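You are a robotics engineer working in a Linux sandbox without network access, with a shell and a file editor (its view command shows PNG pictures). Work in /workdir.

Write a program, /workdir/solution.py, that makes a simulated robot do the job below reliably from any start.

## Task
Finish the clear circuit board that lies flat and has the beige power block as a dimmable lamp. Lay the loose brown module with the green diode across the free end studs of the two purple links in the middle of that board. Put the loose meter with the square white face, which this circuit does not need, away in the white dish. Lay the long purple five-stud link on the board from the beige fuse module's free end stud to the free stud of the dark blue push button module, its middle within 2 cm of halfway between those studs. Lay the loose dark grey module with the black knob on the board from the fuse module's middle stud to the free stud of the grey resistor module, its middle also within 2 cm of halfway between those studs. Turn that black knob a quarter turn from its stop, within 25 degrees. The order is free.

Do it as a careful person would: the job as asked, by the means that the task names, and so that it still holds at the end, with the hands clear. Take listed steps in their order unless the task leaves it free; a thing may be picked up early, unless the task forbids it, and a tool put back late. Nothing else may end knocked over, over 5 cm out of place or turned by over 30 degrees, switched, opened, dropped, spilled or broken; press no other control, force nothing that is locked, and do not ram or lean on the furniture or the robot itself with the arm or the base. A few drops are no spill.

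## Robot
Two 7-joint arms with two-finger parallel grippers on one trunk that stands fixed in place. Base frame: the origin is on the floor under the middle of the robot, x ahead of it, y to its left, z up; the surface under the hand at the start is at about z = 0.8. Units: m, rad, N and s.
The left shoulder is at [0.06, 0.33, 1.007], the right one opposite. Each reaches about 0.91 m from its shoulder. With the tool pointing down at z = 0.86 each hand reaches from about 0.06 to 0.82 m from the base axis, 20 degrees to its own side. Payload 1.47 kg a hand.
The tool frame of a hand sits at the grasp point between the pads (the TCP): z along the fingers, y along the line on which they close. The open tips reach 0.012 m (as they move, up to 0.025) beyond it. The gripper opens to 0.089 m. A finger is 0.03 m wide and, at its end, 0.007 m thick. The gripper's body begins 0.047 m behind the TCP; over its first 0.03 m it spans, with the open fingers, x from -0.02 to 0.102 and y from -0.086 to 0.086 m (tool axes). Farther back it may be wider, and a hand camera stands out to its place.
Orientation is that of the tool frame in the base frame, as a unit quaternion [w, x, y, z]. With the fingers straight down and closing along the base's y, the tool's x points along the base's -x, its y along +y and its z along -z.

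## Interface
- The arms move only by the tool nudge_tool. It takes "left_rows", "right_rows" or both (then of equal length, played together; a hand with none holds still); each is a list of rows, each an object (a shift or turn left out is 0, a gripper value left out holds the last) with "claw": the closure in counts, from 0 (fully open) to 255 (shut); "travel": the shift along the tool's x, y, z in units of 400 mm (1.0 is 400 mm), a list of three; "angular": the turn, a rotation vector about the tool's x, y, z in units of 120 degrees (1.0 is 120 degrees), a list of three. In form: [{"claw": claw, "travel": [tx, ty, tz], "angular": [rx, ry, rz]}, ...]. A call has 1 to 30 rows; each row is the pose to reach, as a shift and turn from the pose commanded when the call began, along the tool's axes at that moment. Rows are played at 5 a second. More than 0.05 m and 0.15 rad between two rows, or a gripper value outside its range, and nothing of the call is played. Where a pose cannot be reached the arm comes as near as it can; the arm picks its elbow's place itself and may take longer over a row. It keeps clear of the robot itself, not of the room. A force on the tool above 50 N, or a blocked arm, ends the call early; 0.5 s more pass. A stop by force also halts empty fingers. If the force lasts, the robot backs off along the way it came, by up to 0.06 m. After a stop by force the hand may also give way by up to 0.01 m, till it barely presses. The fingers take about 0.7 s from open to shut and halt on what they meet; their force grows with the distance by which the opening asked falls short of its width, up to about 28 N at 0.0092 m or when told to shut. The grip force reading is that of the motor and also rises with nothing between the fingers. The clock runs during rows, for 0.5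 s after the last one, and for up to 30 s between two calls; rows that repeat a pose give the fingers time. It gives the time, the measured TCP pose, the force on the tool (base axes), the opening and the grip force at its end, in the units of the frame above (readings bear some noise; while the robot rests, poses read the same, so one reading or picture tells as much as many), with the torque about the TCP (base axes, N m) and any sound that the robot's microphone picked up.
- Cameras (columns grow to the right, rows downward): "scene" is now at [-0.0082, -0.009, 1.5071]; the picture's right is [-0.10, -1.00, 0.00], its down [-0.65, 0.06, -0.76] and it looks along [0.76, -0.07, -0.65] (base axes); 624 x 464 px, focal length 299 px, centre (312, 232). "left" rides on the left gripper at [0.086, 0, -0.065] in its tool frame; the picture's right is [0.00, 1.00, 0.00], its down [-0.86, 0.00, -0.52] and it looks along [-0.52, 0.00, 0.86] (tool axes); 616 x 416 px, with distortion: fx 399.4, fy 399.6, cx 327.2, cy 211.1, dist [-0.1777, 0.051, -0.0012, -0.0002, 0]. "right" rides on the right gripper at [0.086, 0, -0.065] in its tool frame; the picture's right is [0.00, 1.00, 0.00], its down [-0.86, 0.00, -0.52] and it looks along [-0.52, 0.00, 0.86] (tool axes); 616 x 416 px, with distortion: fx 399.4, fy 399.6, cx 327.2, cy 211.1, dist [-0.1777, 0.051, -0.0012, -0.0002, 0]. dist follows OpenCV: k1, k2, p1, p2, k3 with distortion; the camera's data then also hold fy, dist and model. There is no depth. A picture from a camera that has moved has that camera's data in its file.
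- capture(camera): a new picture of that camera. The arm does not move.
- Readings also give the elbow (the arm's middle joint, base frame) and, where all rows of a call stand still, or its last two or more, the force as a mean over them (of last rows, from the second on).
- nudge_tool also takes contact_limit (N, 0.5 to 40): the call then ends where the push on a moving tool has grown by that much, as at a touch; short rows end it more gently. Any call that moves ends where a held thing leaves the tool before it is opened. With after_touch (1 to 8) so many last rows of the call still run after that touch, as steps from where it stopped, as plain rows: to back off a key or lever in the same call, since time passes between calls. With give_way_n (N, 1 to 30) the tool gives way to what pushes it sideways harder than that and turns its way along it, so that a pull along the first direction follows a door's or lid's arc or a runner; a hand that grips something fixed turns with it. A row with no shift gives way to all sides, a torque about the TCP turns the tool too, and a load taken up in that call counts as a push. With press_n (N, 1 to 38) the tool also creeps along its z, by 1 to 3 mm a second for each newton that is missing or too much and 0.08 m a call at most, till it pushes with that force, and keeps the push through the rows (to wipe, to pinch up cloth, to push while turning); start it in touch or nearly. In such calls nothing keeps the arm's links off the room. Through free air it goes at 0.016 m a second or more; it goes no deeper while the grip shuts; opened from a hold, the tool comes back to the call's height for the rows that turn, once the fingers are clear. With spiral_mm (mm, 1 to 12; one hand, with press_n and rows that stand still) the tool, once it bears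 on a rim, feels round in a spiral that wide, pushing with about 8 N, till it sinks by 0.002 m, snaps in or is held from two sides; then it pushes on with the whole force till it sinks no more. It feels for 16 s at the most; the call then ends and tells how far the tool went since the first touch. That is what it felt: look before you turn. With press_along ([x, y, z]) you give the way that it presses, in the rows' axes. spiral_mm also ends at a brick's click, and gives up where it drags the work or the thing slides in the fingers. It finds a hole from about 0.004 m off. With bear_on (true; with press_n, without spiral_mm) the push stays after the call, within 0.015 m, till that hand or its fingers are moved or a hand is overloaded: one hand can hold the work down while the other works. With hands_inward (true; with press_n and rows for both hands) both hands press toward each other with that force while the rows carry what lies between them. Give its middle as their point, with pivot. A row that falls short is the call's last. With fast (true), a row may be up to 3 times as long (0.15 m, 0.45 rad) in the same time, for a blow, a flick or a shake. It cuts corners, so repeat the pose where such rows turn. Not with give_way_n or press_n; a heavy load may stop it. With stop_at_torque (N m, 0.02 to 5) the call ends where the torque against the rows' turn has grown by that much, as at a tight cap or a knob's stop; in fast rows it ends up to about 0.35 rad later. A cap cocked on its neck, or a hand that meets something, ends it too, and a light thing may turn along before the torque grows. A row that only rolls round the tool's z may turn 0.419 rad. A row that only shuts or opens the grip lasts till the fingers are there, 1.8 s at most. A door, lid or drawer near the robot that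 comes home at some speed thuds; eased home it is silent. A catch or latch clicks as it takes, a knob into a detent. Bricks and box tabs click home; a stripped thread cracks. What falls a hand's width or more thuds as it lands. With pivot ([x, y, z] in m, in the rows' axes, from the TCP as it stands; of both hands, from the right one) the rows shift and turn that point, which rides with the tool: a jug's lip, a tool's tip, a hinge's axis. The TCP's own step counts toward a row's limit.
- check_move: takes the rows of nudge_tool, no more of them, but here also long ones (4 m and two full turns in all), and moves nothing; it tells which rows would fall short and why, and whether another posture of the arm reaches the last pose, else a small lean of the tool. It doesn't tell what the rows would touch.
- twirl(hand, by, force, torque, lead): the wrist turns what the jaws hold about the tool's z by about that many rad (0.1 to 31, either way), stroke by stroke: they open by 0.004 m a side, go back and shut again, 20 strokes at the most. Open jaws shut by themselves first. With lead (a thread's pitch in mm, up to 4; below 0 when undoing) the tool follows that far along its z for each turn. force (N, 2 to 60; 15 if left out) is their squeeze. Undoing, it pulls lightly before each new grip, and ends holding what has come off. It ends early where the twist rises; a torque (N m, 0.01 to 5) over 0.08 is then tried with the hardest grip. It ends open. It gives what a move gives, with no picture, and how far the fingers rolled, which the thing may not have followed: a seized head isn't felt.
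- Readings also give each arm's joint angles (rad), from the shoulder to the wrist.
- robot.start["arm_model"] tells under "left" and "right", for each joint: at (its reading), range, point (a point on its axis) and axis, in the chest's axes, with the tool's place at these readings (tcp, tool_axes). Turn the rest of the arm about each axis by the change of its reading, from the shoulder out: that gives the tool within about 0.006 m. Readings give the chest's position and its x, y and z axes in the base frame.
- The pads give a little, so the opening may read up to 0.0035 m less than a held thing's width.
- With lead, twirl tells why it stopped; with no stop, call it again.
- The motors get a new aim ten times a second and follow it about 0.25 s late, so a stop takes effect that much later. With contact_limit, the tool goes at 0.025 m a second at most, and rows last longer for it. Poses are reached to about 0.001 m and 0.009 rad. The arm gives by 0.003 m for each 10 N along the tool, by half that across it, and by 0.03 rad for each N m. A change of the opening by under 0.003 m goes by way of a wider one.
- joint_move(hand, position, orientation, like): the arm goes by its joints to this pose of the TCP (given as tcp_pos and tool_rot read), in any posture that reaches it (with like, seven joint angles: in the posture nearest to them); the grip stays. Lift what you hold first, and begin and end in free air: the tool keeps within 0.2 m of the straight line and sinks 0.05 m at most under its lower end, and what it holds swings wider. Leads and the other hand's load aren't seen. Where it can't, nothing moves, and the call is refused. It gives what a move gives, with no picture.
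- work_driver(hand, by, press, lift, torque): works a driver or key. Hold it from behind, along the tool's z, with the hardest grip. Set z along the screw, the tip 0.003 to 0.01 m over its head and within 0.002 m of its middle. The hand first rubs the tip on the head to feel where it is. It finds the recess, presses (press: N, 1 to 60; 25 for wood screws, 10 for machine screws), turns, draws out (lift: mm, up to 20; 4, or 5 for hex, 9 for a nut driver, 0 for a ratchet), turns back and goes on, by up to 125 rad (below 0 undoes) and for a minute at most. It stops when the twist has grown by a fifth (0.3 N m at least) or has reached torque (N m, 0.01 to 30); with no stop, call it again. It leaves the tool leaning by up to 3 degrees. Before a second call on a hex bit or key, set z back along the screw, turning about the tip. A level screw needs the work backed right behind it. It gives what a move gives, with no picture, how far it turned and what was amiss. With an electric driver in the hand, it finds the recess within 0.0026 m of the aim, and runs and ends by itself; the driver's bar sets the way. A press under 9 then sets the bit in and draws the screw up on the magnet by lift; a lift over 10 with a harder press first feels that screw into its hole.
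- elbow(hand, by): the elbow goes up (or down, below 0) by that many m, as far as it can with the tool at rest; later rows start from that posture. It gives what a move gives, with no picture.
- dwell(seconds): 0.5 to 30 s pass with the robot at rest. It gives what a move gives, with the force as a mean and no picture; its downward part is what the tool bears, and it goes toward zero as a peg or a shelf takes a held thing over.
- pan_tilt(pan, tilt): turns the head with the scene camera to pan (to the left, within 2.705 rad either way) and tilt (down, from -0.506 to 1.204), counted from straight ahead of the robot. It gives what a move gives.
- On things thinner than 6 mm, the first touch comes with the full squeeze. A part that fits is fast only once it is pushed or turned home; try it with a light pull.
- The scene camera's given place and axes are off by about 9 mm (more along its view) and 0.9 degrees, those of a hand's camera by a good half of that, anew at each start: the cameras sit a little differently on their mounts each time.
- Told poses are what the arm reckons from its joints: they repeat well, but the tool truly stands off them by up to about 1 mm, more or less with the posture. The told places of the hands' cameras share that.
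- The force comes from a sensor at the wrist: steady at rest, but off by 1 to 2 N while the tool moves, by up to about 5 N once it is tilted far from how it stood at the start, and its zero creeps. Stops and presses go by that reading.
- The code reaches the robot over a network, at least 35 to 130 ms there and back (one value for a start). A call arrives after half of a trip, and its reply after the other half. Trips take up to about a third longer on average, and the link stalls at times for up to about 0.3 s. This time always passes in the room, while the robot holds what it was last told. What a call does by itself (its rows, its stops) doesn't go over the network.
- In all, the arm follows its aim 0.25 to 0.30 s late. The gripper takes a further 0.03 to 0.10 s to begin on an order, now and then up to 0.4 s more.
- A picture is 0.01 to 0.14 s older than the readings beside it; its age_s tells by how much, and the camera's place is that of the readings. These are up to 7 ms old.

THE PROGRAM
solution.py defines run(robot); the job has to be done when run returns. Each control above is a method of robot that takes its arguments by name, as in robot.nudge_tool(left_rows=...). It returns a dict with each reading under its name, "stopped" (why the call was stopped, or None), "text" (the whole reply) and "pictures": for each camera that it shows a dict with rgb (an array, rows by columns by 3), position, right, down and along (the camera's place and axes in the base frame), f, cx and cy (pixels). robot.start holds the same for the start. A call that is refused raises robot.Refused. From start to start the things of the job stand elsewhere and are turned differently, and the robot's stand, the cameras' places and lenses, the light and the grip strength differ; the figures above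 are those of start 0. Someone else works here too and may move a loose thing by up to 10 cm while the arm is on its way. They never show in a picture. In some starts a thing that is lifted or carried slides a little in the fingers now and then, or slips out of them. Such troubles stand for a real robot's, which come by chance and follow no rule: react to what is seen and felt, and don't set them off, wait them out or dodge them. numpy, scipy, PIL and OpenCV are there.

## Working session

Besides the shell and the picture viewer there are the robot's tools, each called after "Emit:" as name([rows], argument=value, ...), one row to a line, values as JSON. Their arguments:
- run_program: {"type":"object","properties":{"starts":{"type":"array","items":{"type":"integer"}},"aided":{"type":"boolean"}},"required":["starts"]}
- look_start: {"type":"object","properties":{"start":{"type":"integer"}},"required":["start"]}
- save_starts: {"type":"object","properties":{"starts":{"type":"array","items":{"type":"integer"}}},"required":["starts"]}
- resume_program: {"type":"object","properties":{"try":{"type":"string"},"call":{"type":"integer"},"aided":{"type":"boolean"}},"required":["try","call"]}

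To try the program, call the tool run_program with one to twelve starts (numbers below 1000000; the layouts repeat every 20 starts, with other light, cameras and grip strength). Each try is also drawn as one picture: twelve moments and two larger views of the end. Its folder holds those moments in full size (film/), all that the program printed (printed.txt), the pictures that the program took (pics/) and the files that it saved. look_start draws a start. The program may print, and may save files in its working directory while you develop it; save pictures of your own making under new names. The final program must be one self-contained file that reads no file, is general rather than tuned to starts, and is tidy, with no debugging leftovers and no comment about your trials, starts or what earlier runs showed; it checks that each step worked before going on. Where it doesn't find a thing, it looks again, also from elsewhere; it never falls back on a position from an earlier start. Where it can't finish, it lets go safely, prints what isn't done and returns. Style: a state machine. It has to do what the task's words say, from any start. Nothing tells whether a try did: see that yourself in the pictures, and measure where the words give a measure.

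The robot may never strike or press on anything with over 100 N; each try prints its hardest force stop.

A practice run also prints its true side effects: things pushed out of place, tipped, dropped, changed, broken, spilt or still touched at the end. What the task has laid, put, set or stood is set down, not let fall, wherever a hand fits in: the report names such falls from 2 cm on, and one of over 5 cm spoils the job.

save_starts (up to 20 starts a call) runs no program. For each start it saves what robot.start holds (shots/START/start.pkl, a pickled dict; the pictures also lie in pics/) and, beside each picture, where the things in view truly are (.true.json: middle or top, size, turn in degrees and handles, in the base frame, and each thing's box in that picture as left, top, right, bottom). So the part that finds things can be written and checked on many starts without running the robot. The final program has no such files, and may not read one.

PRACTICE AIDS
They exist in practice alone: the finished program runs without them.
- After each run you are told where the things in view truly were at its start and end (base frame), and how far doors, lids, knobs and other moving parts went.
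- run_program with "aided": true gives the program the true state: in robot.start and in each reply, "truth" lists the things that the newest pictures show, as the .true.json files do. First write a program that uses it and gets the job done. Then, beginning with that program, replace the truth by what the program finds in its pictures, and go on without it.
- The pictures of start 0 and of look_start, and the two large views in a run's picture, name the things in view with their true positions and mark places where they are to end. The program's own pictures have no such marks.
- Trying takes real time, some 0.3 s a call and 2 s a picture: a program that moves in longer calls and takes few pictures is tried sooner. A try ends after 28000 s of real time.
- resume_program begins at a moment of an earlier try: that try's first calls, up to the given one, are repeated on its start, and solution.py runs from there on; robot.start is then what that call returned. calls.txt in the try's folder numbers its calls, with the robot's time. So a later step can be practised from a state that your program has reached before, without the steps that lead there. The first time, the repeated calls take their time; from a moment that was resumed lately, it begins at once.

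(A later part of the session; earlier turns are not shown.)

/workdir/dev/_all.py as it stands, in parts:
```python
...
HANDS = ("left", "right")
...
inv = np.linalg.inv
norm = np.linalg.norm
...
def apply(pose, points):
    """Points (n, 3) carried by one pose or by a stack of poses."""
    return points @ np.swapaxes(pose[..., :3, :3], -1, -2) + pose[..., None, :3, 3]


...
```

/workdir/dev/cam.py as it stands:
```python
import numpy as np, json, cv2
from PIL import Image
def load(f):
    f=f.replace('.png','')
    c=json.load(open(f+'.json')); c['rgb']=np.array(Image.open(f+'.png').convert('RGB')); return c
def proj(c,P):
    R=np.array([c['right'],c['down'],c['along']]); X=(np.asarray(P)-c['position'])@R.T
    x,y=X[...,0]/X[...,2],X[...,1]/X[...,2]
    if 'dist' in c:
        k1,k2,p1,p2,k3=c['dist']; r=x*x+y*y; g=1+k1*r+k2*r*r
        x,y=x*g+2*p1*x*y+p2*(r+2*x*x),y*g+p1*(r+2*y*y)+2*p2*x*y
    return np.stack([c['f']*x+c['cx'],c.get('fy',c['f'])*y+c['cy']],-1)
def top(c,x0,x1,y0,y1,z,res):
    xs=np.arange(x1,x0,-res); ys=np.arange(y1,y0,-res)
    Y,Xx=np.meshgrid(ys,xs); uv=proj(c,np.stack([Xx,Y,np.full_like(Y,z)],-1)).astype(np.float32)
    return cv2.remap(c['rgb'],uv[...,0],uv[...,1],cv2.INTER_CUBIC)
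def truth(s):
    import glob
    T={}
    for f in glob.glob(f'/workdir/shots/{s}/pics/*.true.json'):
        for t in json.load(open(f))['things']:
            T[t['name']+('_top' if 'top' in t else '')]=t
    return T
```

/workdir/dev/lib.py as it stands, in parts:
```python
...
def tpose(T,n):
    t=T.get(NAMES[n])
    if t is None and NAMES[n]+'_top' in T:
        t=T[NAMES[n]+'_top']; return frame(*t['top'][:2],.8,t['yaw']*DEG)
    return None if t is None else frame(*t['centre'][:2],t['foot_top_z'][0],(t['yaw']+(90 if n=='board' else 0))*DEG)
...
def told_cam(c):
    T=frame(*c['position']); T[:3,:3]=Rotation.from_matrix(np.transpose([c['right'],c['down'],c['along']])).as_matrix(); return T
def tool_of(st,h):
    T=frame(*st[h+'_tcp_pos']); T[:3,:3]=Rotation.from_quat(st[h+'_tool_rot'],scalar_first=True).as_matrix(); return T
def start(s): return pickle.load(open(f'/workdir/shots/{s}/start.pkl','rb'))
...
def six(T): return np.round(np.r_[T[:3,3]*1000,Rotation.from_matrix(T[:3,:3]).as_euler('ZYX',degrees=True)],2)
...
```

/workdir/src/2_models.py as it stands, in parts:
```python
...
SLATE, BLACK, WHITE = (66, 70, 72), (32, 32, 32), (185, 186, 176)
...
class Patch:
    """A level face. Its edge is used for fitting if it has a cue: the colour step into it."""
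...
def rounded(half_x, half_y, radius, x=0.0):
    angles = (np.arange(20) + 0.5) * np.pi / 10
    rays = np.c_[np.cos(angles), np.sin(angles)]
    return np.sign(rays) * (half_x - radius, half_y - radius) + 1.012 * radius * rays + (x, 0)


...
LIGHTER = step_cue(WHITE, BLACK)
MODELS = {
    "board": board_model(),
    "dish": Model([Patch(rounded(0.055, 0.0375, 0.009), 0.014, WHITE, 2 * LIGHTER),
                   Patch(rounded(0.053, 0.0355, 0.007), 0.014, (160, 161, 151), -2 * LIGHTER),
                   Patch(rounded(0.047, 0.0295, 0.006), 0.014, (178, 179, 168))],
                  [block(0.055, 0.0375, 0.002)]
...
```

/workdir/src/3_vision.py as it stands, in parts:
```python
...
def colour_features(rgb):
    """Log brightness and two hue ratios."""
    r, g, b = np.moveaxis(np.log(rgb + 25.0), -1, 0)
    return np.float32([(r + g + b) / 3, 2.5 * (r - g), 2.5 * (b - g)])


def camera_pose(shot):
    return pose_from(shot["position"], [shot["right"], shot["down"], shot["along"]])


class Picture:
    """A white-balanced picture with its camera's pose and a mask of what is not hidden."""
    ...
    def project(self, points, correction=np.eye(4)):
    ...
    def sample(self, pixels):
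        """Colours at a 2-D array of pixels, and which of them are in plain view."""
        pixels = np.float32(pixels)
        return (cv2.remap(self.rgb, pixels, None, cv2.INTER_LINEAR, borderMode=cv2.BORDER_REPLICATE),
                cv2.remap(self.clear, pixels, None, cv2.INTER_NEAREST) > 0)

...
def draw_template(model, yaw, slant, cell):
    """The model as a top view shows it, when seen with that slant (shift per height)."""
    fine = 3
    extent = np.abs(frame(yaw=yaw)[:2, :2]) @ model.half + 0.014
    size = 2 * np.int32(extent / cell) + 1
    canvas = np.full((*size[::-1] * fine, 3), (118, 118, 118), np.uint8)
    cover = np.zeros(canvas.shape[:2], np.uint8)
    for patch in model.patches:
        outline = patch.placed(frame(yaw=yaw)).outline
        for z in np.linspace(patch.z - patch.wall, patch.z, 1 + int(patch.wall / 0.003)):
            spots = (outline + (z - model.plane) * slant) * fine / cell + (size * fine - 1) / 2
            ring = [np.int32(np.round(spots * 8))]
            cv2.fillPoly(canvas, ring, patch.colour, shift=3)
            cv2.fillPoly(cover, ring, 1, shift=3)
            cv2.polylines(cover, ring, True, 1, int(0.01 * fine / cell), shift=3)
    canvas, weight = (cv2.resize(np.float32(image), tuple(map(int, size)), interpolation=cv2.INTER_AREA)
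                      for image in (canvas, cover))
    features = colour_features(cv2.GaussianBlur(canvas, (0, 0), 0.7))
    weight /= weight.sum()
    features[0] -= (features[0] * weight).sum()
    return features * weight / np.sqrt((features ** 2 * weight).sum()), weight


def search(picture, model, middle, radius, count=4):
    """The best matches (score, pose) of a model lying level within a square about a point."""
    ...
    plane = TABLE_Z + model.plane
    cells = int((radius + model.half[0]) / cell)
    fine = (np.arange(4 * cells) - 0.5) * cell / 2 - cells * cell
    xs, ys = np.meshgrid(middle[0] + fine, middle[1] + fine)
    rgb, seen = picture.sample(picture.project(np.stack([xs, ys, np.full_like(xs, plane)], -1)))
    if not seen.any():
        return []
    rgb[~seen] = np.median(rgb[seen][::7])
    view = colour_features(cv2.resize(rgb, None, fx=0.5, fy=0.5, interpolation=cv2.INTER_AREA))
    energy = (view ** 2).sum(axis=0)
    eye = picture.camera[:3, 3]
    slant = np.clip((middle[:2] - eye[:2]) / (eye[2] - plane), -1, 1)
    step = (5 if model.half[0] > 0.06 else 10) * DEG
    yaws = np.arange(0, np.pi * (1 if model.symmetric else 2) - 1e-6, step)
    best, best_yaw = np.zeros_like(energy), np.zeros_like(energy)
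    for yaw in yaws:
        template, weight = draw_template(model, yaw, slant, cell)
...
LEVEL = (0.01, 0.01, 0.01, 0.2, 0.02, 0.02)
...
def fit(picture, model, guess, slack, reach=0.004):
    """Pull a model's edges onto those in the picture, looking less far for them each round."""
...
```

View /workdir/dev/a.png

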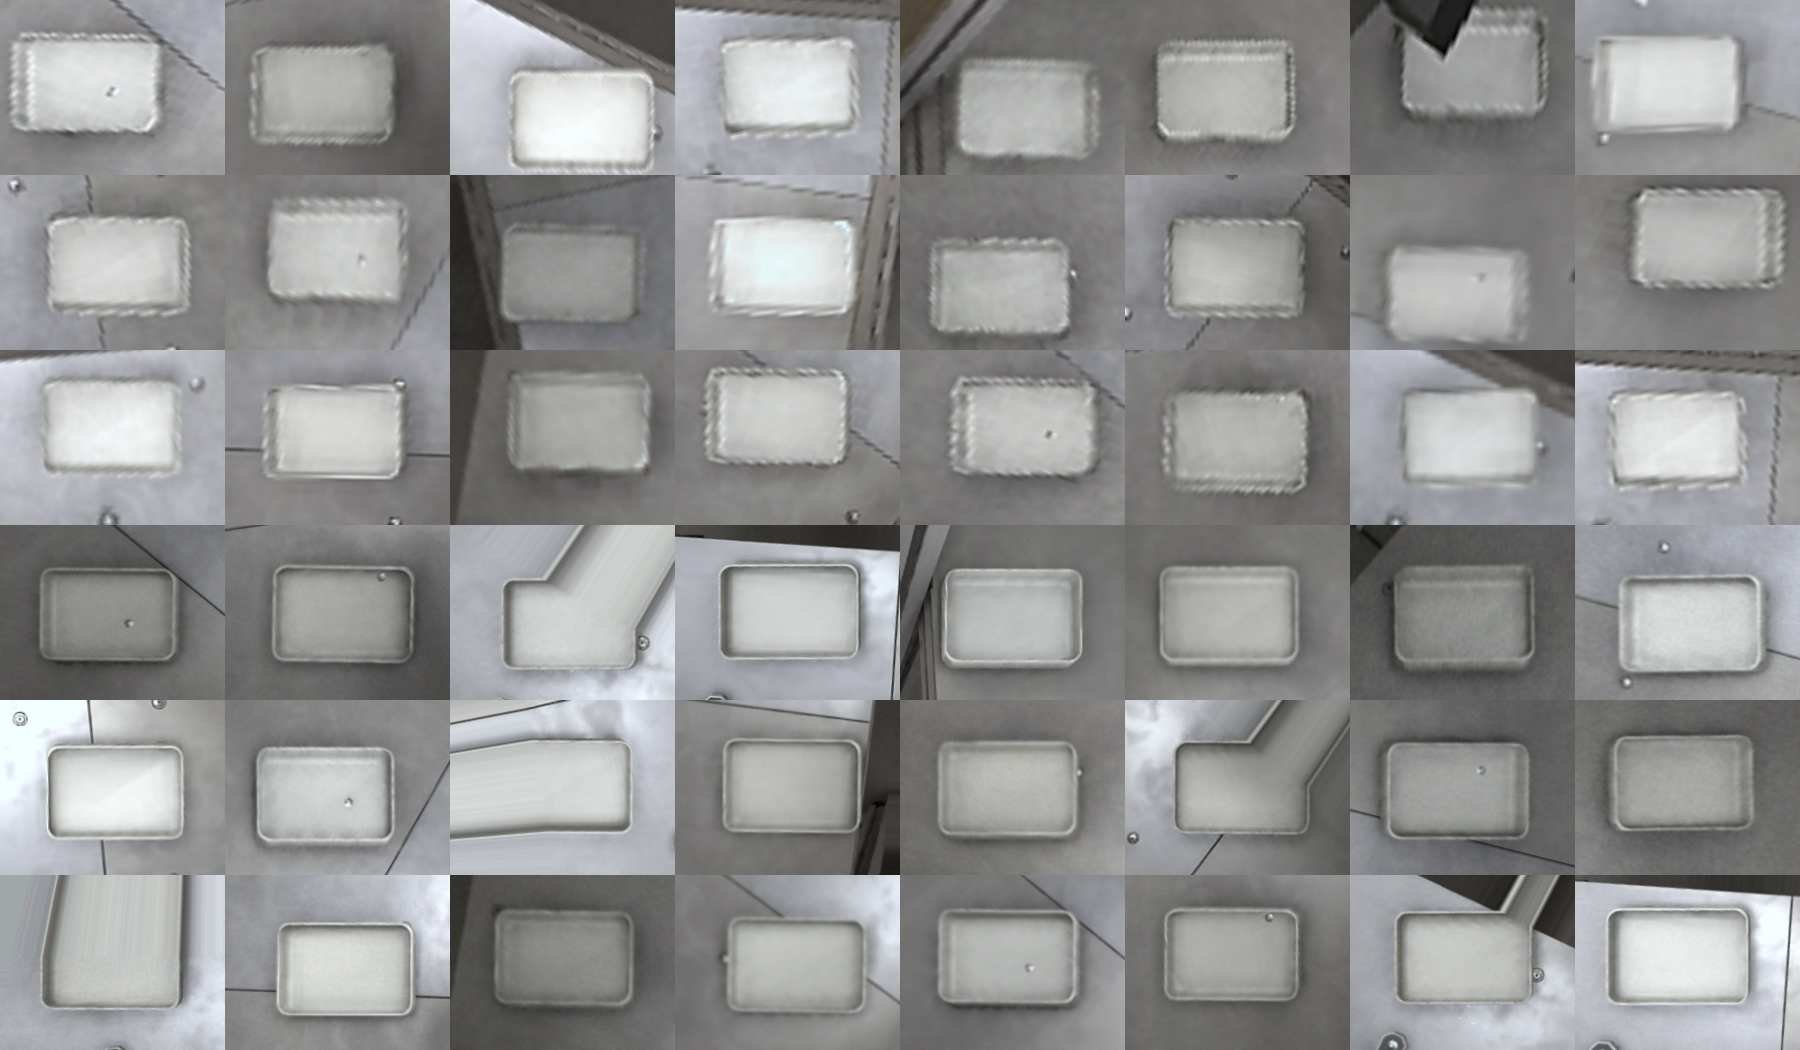

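```bash
cd /workdir && python3 - <<'EOF'
s=open('src/3_vision.py').read()
s=s.replace('''def camera_pose''','''def line_features(rgb):
    """Strength and direction of lines, for things that have much the table's colour."""
    dy, dx = np.gradient(colour_features(rgb)[0])
    tensor = np.array([cv2.GaussianBlur(product, (0, 0), 1.2)
                       for product in (dx * dx + dy * dy, dx * dx - dy * dy, 2 * dx * dy)])
    return tensor / (tensor[0] + 0.015 ** 2)


def features_for(model, rgb):
    return line_features(rgb) if model is MODELS["dish"] else colour_features(rgb)


def camera_pose''')
s=s.replace("features = colour_features(cv2.GaussianBlur(canvas","features = features_for(model, cv2.GaussianBlur(canvas").replace("view = colour_features(cv2.resize","view = features_for(model, cv2.resize")
open('src/3_vision.py','w').write(s)
s=open('src/2_models.py').read()
s=s.replace('''0.014, WHITE, 2 * LIGHTER),
                   Patch(rounded(0.053, 0.0355, 0.007), 0.014, (160, 161, 151), -2 * LIGHTER),
                   Patch(rounded(0.047, 0.0295, 0.006), 0.014, (178, 179, 168))],''','''0.014, (150, 150, 145), 2 * LIGHTER),
                   Patch(rounded(0.053, 0.0355, 0.007), 0.014, (122, 122, 117), -2 * LIGHTER),
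                   Patch(rounded(0.049, 0.0315, 0.006), 0.014, (135, 135, 130))],''')
open('src/2_models.py','w').write(s)
EOF
cat > dev/t8.py <<'EOF'
from lib import *
for s in range(40):
    st=start(s); tp=tpose(truth(s%20),'dish'); n='dish'; o=f'{s:2d}'
    m=search(Picture(st['pictures']['scene']),MODELS[n],np.array([.6,0]),.55,3)
    o+=' scene '+' '.join(f"{sc:.2f}{'*' if norm(P[:2,3]-tp[:2,3])<.06 else ' '}" for sc,P in m)
    p=Picture(st['pictures']['right'],tool=tool_of(st,'right'),opening=.089)
    if p.sample(p.project(tp[None,None,:3,3]))[1].all():
        m=search(p,MODELS[n],tp[:2,3]+.02,.15,3)
        for sc,P in m:
            f=fit(p,MODELS[n],P,LEVEL)
            o+=f" | {sc:.2f}{'*' if norm(P[:2,3]-tp[:2,3])<.025 else ' '} {f.support:.2f} {f.visible:.1f}"
    print(o)
EOF
cd dev && python3 t8.py
```

```text
 0 scene 0.85* 0.76  0.70  | 0.85* 0.97 1.0 | 0.61  0.29 1.0 | 0.56  0.27 1.0
 1 scene 0.87* 0.59* 0.59  | 0.89* 0.99 1.0 | 0.57* 0.47 1.0 | 0.57  0.27 1.0
 2 scene 0.86* 0.63  0.60* | 0.50* 0.37 0.7 | 0.46  0.20 1.0 | 0.46  0.17 1.0
 3 scene 0.81* 0.63* 0.61  | 0.86* 0.70 1.0 | 0.56  0.28 0.9 | 0.55  0.28 1.0
 4 scene 0.85* 0.66  0.63  | 0.87* 0.98 1.0 | 0.65  0.32 0.9 | 0.64  0.37 0.8
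 5 scene 0.87* 0.61  0.60  | 0.87* 0.71 1.0 | 0.56  0.22 1.0 | 0.56  0.22 1.0
 6 scene 0.75  0.65* 0.65  | 0.82* 0.49 1.0 | 0.53  0.24 1.0 | 0.50  0.34 1.0
 7 scene 0.87* 0.62  0.59* | 0.86* 0.85 1.0 | 0.62  0.30 1.0 | 0.61  0.33 1.0
 8 scene 0.83* 0.69  0.62* | 0.82* 0.97 1.0 | 0.52  0.27 1.0 | 0.48  0.27 1.0
 9 scene 0.85* 0.62  0.61  | 0.87* 0.98 1.0 | 0.57  0.28 1.0 | 0.55  0.28 1.0
10 scene 0.83* 0.65  0.61  | 0.62  0.23 0.7 | 0.58  0.49 0.8 | 0.53* 0.37 0.6
11 scene 0.88* 0.65  0.62  | 0.86* 0.93 1.0 | 0.58  0.22 1.0 | 0.56* 0.57 1.0
12 scene 0.86* 0.61  0.59  | 0.89* 0.80 1.0 | 0.56* 0.43 1.0 | 0.55  0.26 1.0
13 scene 0.80* 0.70  0.60  | 0.62* 0.89 0.8 | 0.47  0.01 0.9 | 0.46  0.16 1.0
14 scene 0.84* 0.73  0.70  | 0.85* 0.91 1.0 | 0.59* 0.28 1.0 | 0.58  0.37 1.0
15 scene 0.84* 0.76  0.76  | 0.85* 0.91 1.0 | 0.59* 0.55 1.0 | 0.58  0.31 1.0
16 scene 0.80* 0.62  0.57* | 0.52  0.33 0.8 | 0.46  0.22 0.9 | 0.45  0.19 1.0
17 scene 0.86* 0.63  0.62  | 0.88* 1.00 1.0 | 0.59  0.30 1.0 | 0.58  0.31 0.9
18 scene 0.89* 0.72  0.67* | 0.90* 0.74 1.0 | 0.56* 0.39 1.0 | 0.55  0.27 1.0
19 scene 0.85* 0.67  0.61  | 0.83* 0.42 1.0 | 0.55  0.24 1.0 | 0.53  0.22 1.0
20 scene 0.84* 0.70  0.59  | 0.86* 0.83 1.0 | 0.57* 0.37 1.0 | 0.57  0.19 1.0
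21 scene 0.89* 0.67  0.61  | 0.87* 0.97 1.0 | 0.56  0.30 1.0 | 0.53* 0.54 1.0
22 scene 0.84* 0.72  0.66  | 0.75* 0.94 0.9 | 0.50  0.21 0.9 | 0.48  0.18 1.0
23 scene 0.78* 0.62  0.61  | 0.87* 0.43 1.0 | 0.54  0.20 1.0 | 0.53* 0.51 1.0
24 scene 0.85* 0.62* 0.61  | 0.87* 0.52 1.0 | 0.61* 0.36 1.0 | 0.57  0.25 1.0
25 scene 0.85* 0.67  0.61  | 0.85* 0.70 1.0 | 0.60  0.16 1.0 | 0.58* 0.30 1.0
26 scene 0.85* 0.62  0.61  | 0.85* 0.95 1.0 | 0.57  0.23 1.0 | 0.55  0.22 1.0
27 scene 0.87* 0.61  0.58* | 0.83* 0.35 1.0 | 0.62  0.29 1.0 | 0.56  0.25 1.0
28 scene 0.84* 0.60  0.59  | 0.84* 0.93 1.0 | 0.50  0.27 1.0 | 0.49* 0.50 1.0
29 scene 0.84* 0.64  0.61* | 0.88* 0.89 1.0 | 0.62  0.28 1.0 | 0.59  0.21 1.0
30 scene 0.82* 0.65  0.62  | 0.69* 0.73 0.8 | 0.51  0.22 1.0 | 0.48  0.16 1.0
31 scene 0.86* 0.65  0.64  | 0.89* 0.94 1.0 | 0.56  0.34 1.0 | 0.54* 0.53 1.0
32 scene 0.86* 0.64* 0.64  | 0.88* 0.95 1.0 | 0.56* 0.59 1.0 | 0.55  0.27 1.0
33 scene 0.84* 0.75  0.62 
34 scene 0.84* 0.64  0.63  | 0.85* 0.47 1.0 | 0.56  0.26 1.0 | 0.56  0.34 1.0
35 scene 0.81* 0.63* 0.58  | 0.85* 0.52 1.0 | 0.60  0.25 1.0 | 0.57* 0.28 1.0
36 scene 0.79* 0.72  0.59  | 0.71* 0.36 0.7 | 0.55  0.18 1.0 | 0.51  0.16 1.0
37 scene 0.85* 0.74  0.67  | 0.89* 0.83 1.0 | 0.60  0.35 1.0 | 0.54* 0.43 1.0
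38 scene 0.88* 0.64* 0.57  | 0.88* 0.94 1.0 | 0.57* 0.53 1.0 | 0.55  0.22 0.9
39 scene 0.84* 0.67  0.64  | 0.63* 0.89 0.7 | 0.56  0.22 1.0 | 0.54  0.17 1.0
```

```bash
cd /workdir && cat > dev/t8.py <<'EOF'
from lib import *
import re
for h in HANDS:
    M=np.array([six(inv(tool_of(start(s),h))@told_cam(start(s)['pictures'][h])) for s in range(40)]); print(h,M.mean(0),M.std(0))
for k,t in truth(0).items(): print(k,{a:b for a,b in t.items() if a not in('name','box')})
# later pictures
calls=[l.split() for l in open('../runs/006_start17/calls.txt')]
for l in open('../runs/006_start17/printed.txt'):
    m=re.match(r't=(\S+) go right \[(.*?)\] err \[(.*?)\]',l)
    if not m: continue
    k=[int(c[0]) for c in calls if c[1]==m.group(1) and c[3]=='nudge_tool']
    try: c=load(f'../runs/006_start17/pics/{k[0]+2:03d}_right')
    except Exception as e:
        try: c=load(f'../runs/006_start17/pics/{k[0]+1:03d}_right')
        except Exception: continue
    p=np.array(m.group(2).split(),float)+np.array(m.group(3).split(),float)/1000
    print(m.group(1),k,np.round(apply(inv(told_cam(c)),p[None])[0]*1000,1))
print(np.round(apply(inv(told_cam(start(17)['pictures']['right'])),np.array([start(17)['right_tcp_pos']]))*1000,1))
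EOF
cd dev && python3 t8.py
```

```text
left [ 86.279     0.03575 -63.73875  90.0225   -0.01525 -31.143  ] [0.28735692 0.27915845 0.15294096 0.06263984 0.06041471 0.05320714]
right [ 86.28725   0.157   -65.0665   90.01525  -0.01725 -31.129  ] [0.77233408 0.63471332 0.34857962 0.05408269 0.06406979 0.05374942]
green diode module {'centre': [0.619, 0.104, 0.805], 'size': [0.077, 0.021, 0.011], 'yaw': 102.0, 'tilt': 0, 'foot_top_z': [0.8, 0.811]}
middle diode gap_top {'top': [0.656, -0.051, 0.818], 'size': [0.023, 0.079], 'yaw': -90.0}
meter module {'centre': [0.742, -0.204, 0.809], 'size': [0.077, 0.029, 0.019], 'yaw': -90.0, 'tilt': 0, 'foot_top_z': [0.8, 0.819]}
weighing dish_top {'top': [0.497, -0.31, 0.802], 'size': [0.1, 0.064], 'yaw': 141.0}
five-stud link {'centre': [0.668, -0.284, 0.805], 'size': [0.126, 0.014, 0.01], 'yaw': -90.0, 'tilt': 0, 'foot_top_z': [0.8, 0.81]}
flat circuit board {'centre': [0.698, -0.051, 0.804], 'size': [0.196, 0.28, 0.007], 'yaw': -90.0, 'tilt': 0, 'foot_top_z': [0.8, 0.807]}
speed control module {'centre': [0.47, -0.11, 0.806], 'size': [0.077, 0.021, 0.012], 'yaw': 0.0, 'tilt': 0, 'foot_top_z': [0.8, 0.812]}
speed knob {'centre': [0.47, -0.11, 0.821], 'handles': [[0.47, -0.11, 0.823]], 'moves': 'turns', 'axis': [0.0, 0.0, -1.0], 'pivot': [0.47, -0.11, 0.822], 'now': 0.0, 'shut_open': [0.0, 180.0]}
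weighing dish {'centre': [0.497, -0.31, 0.807], 'size': [0.11, 0.075, 0.014], 'yaw': 141.0, 'tilt': 0, 'foot_top_z': [0.8, 0.814]}
power plug {'centre': [0.607, 0.03, 0.839], 'size': [0.008, 0.008, 0.038], 'yaw': -90.0, 'tilt': 0, 'foot_top_z': [0.82, 0.858]}
fuse module {'centre': [0.572, -0.079, 0.809], 'size': [0.077, 0.021, 0.01], 'yaw': -90.0, 'tilt': 0, 'foot_top_z': [0.804, 0.814]}
slide switch {'centre': [0.572, -0.02, 0.825], 'handles': [[0.572, -0.02, 0.825]], 'moves': 'slides', 'axis': [0.0, -1.0, 0.0], 'now': 0.0, 'shut_open': [0.0, 0.006]}
slide switch module {'centre': [0.572, -0.023, 0.816], 'size': [0.077, 0.021, 0.01], 'yaw': -90.0, 'tilt': 0, 'foot_top_z': [0.811, 0.821]}
power block {'centre': [0.601, 0.019, 0.817], 'size': [0.047, 0.077, 0.026], 'yaw': -90.0, 'tilt': 0, 'foot_top_z': [0.804, 0.83]}
three-stud link {'centre': [0.628, -0.023, 0.816], 'size': [0.07, 0.014, 0.01], 'yaw': -90.0, 'tilt': 0, 'foot_top_z': [0.811, 0.821]}
clear spacer {'centre': [0.628, -0.051, 0.809], 'size': [0.014, 0.014, 0.01], 'yaw': -90.0, 'tilt': 0, 'foot_top_z': [0.804, 0.814]}
8.2 [5] [ -0.6  40.2 100.4]
10.3 [7] [ -0.8  39.5 100.1]
20.4 [15] [-0.1 62.  66.5]
22.7 [17] [ -0.9  19.7 134.4]
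33.0 [25] [-1.2 59.8 69.6]
35.3 [27] [ -1.   40.5 100.9]
47.8 [37] [22.9 72.9 86. ]
48.7 [39] [ 43.5  87.3 105.7]
52.1 [41] [ -1.9  31.2 113.3]
55.4 [43] [-1.7 12.3 10.2]
59.4 [48] [-271.8  -34.4   46.7]
61.0 [50] [ 157.6 -225.6   52.3]
66.5 [54] [ 74.4 -27.7 123.7]
68.5 [56] [68.5  8.  85.6]
71.8 [60] [ -4.8 -11.7  96.3]
[[  1.   40.  100.2]]
```

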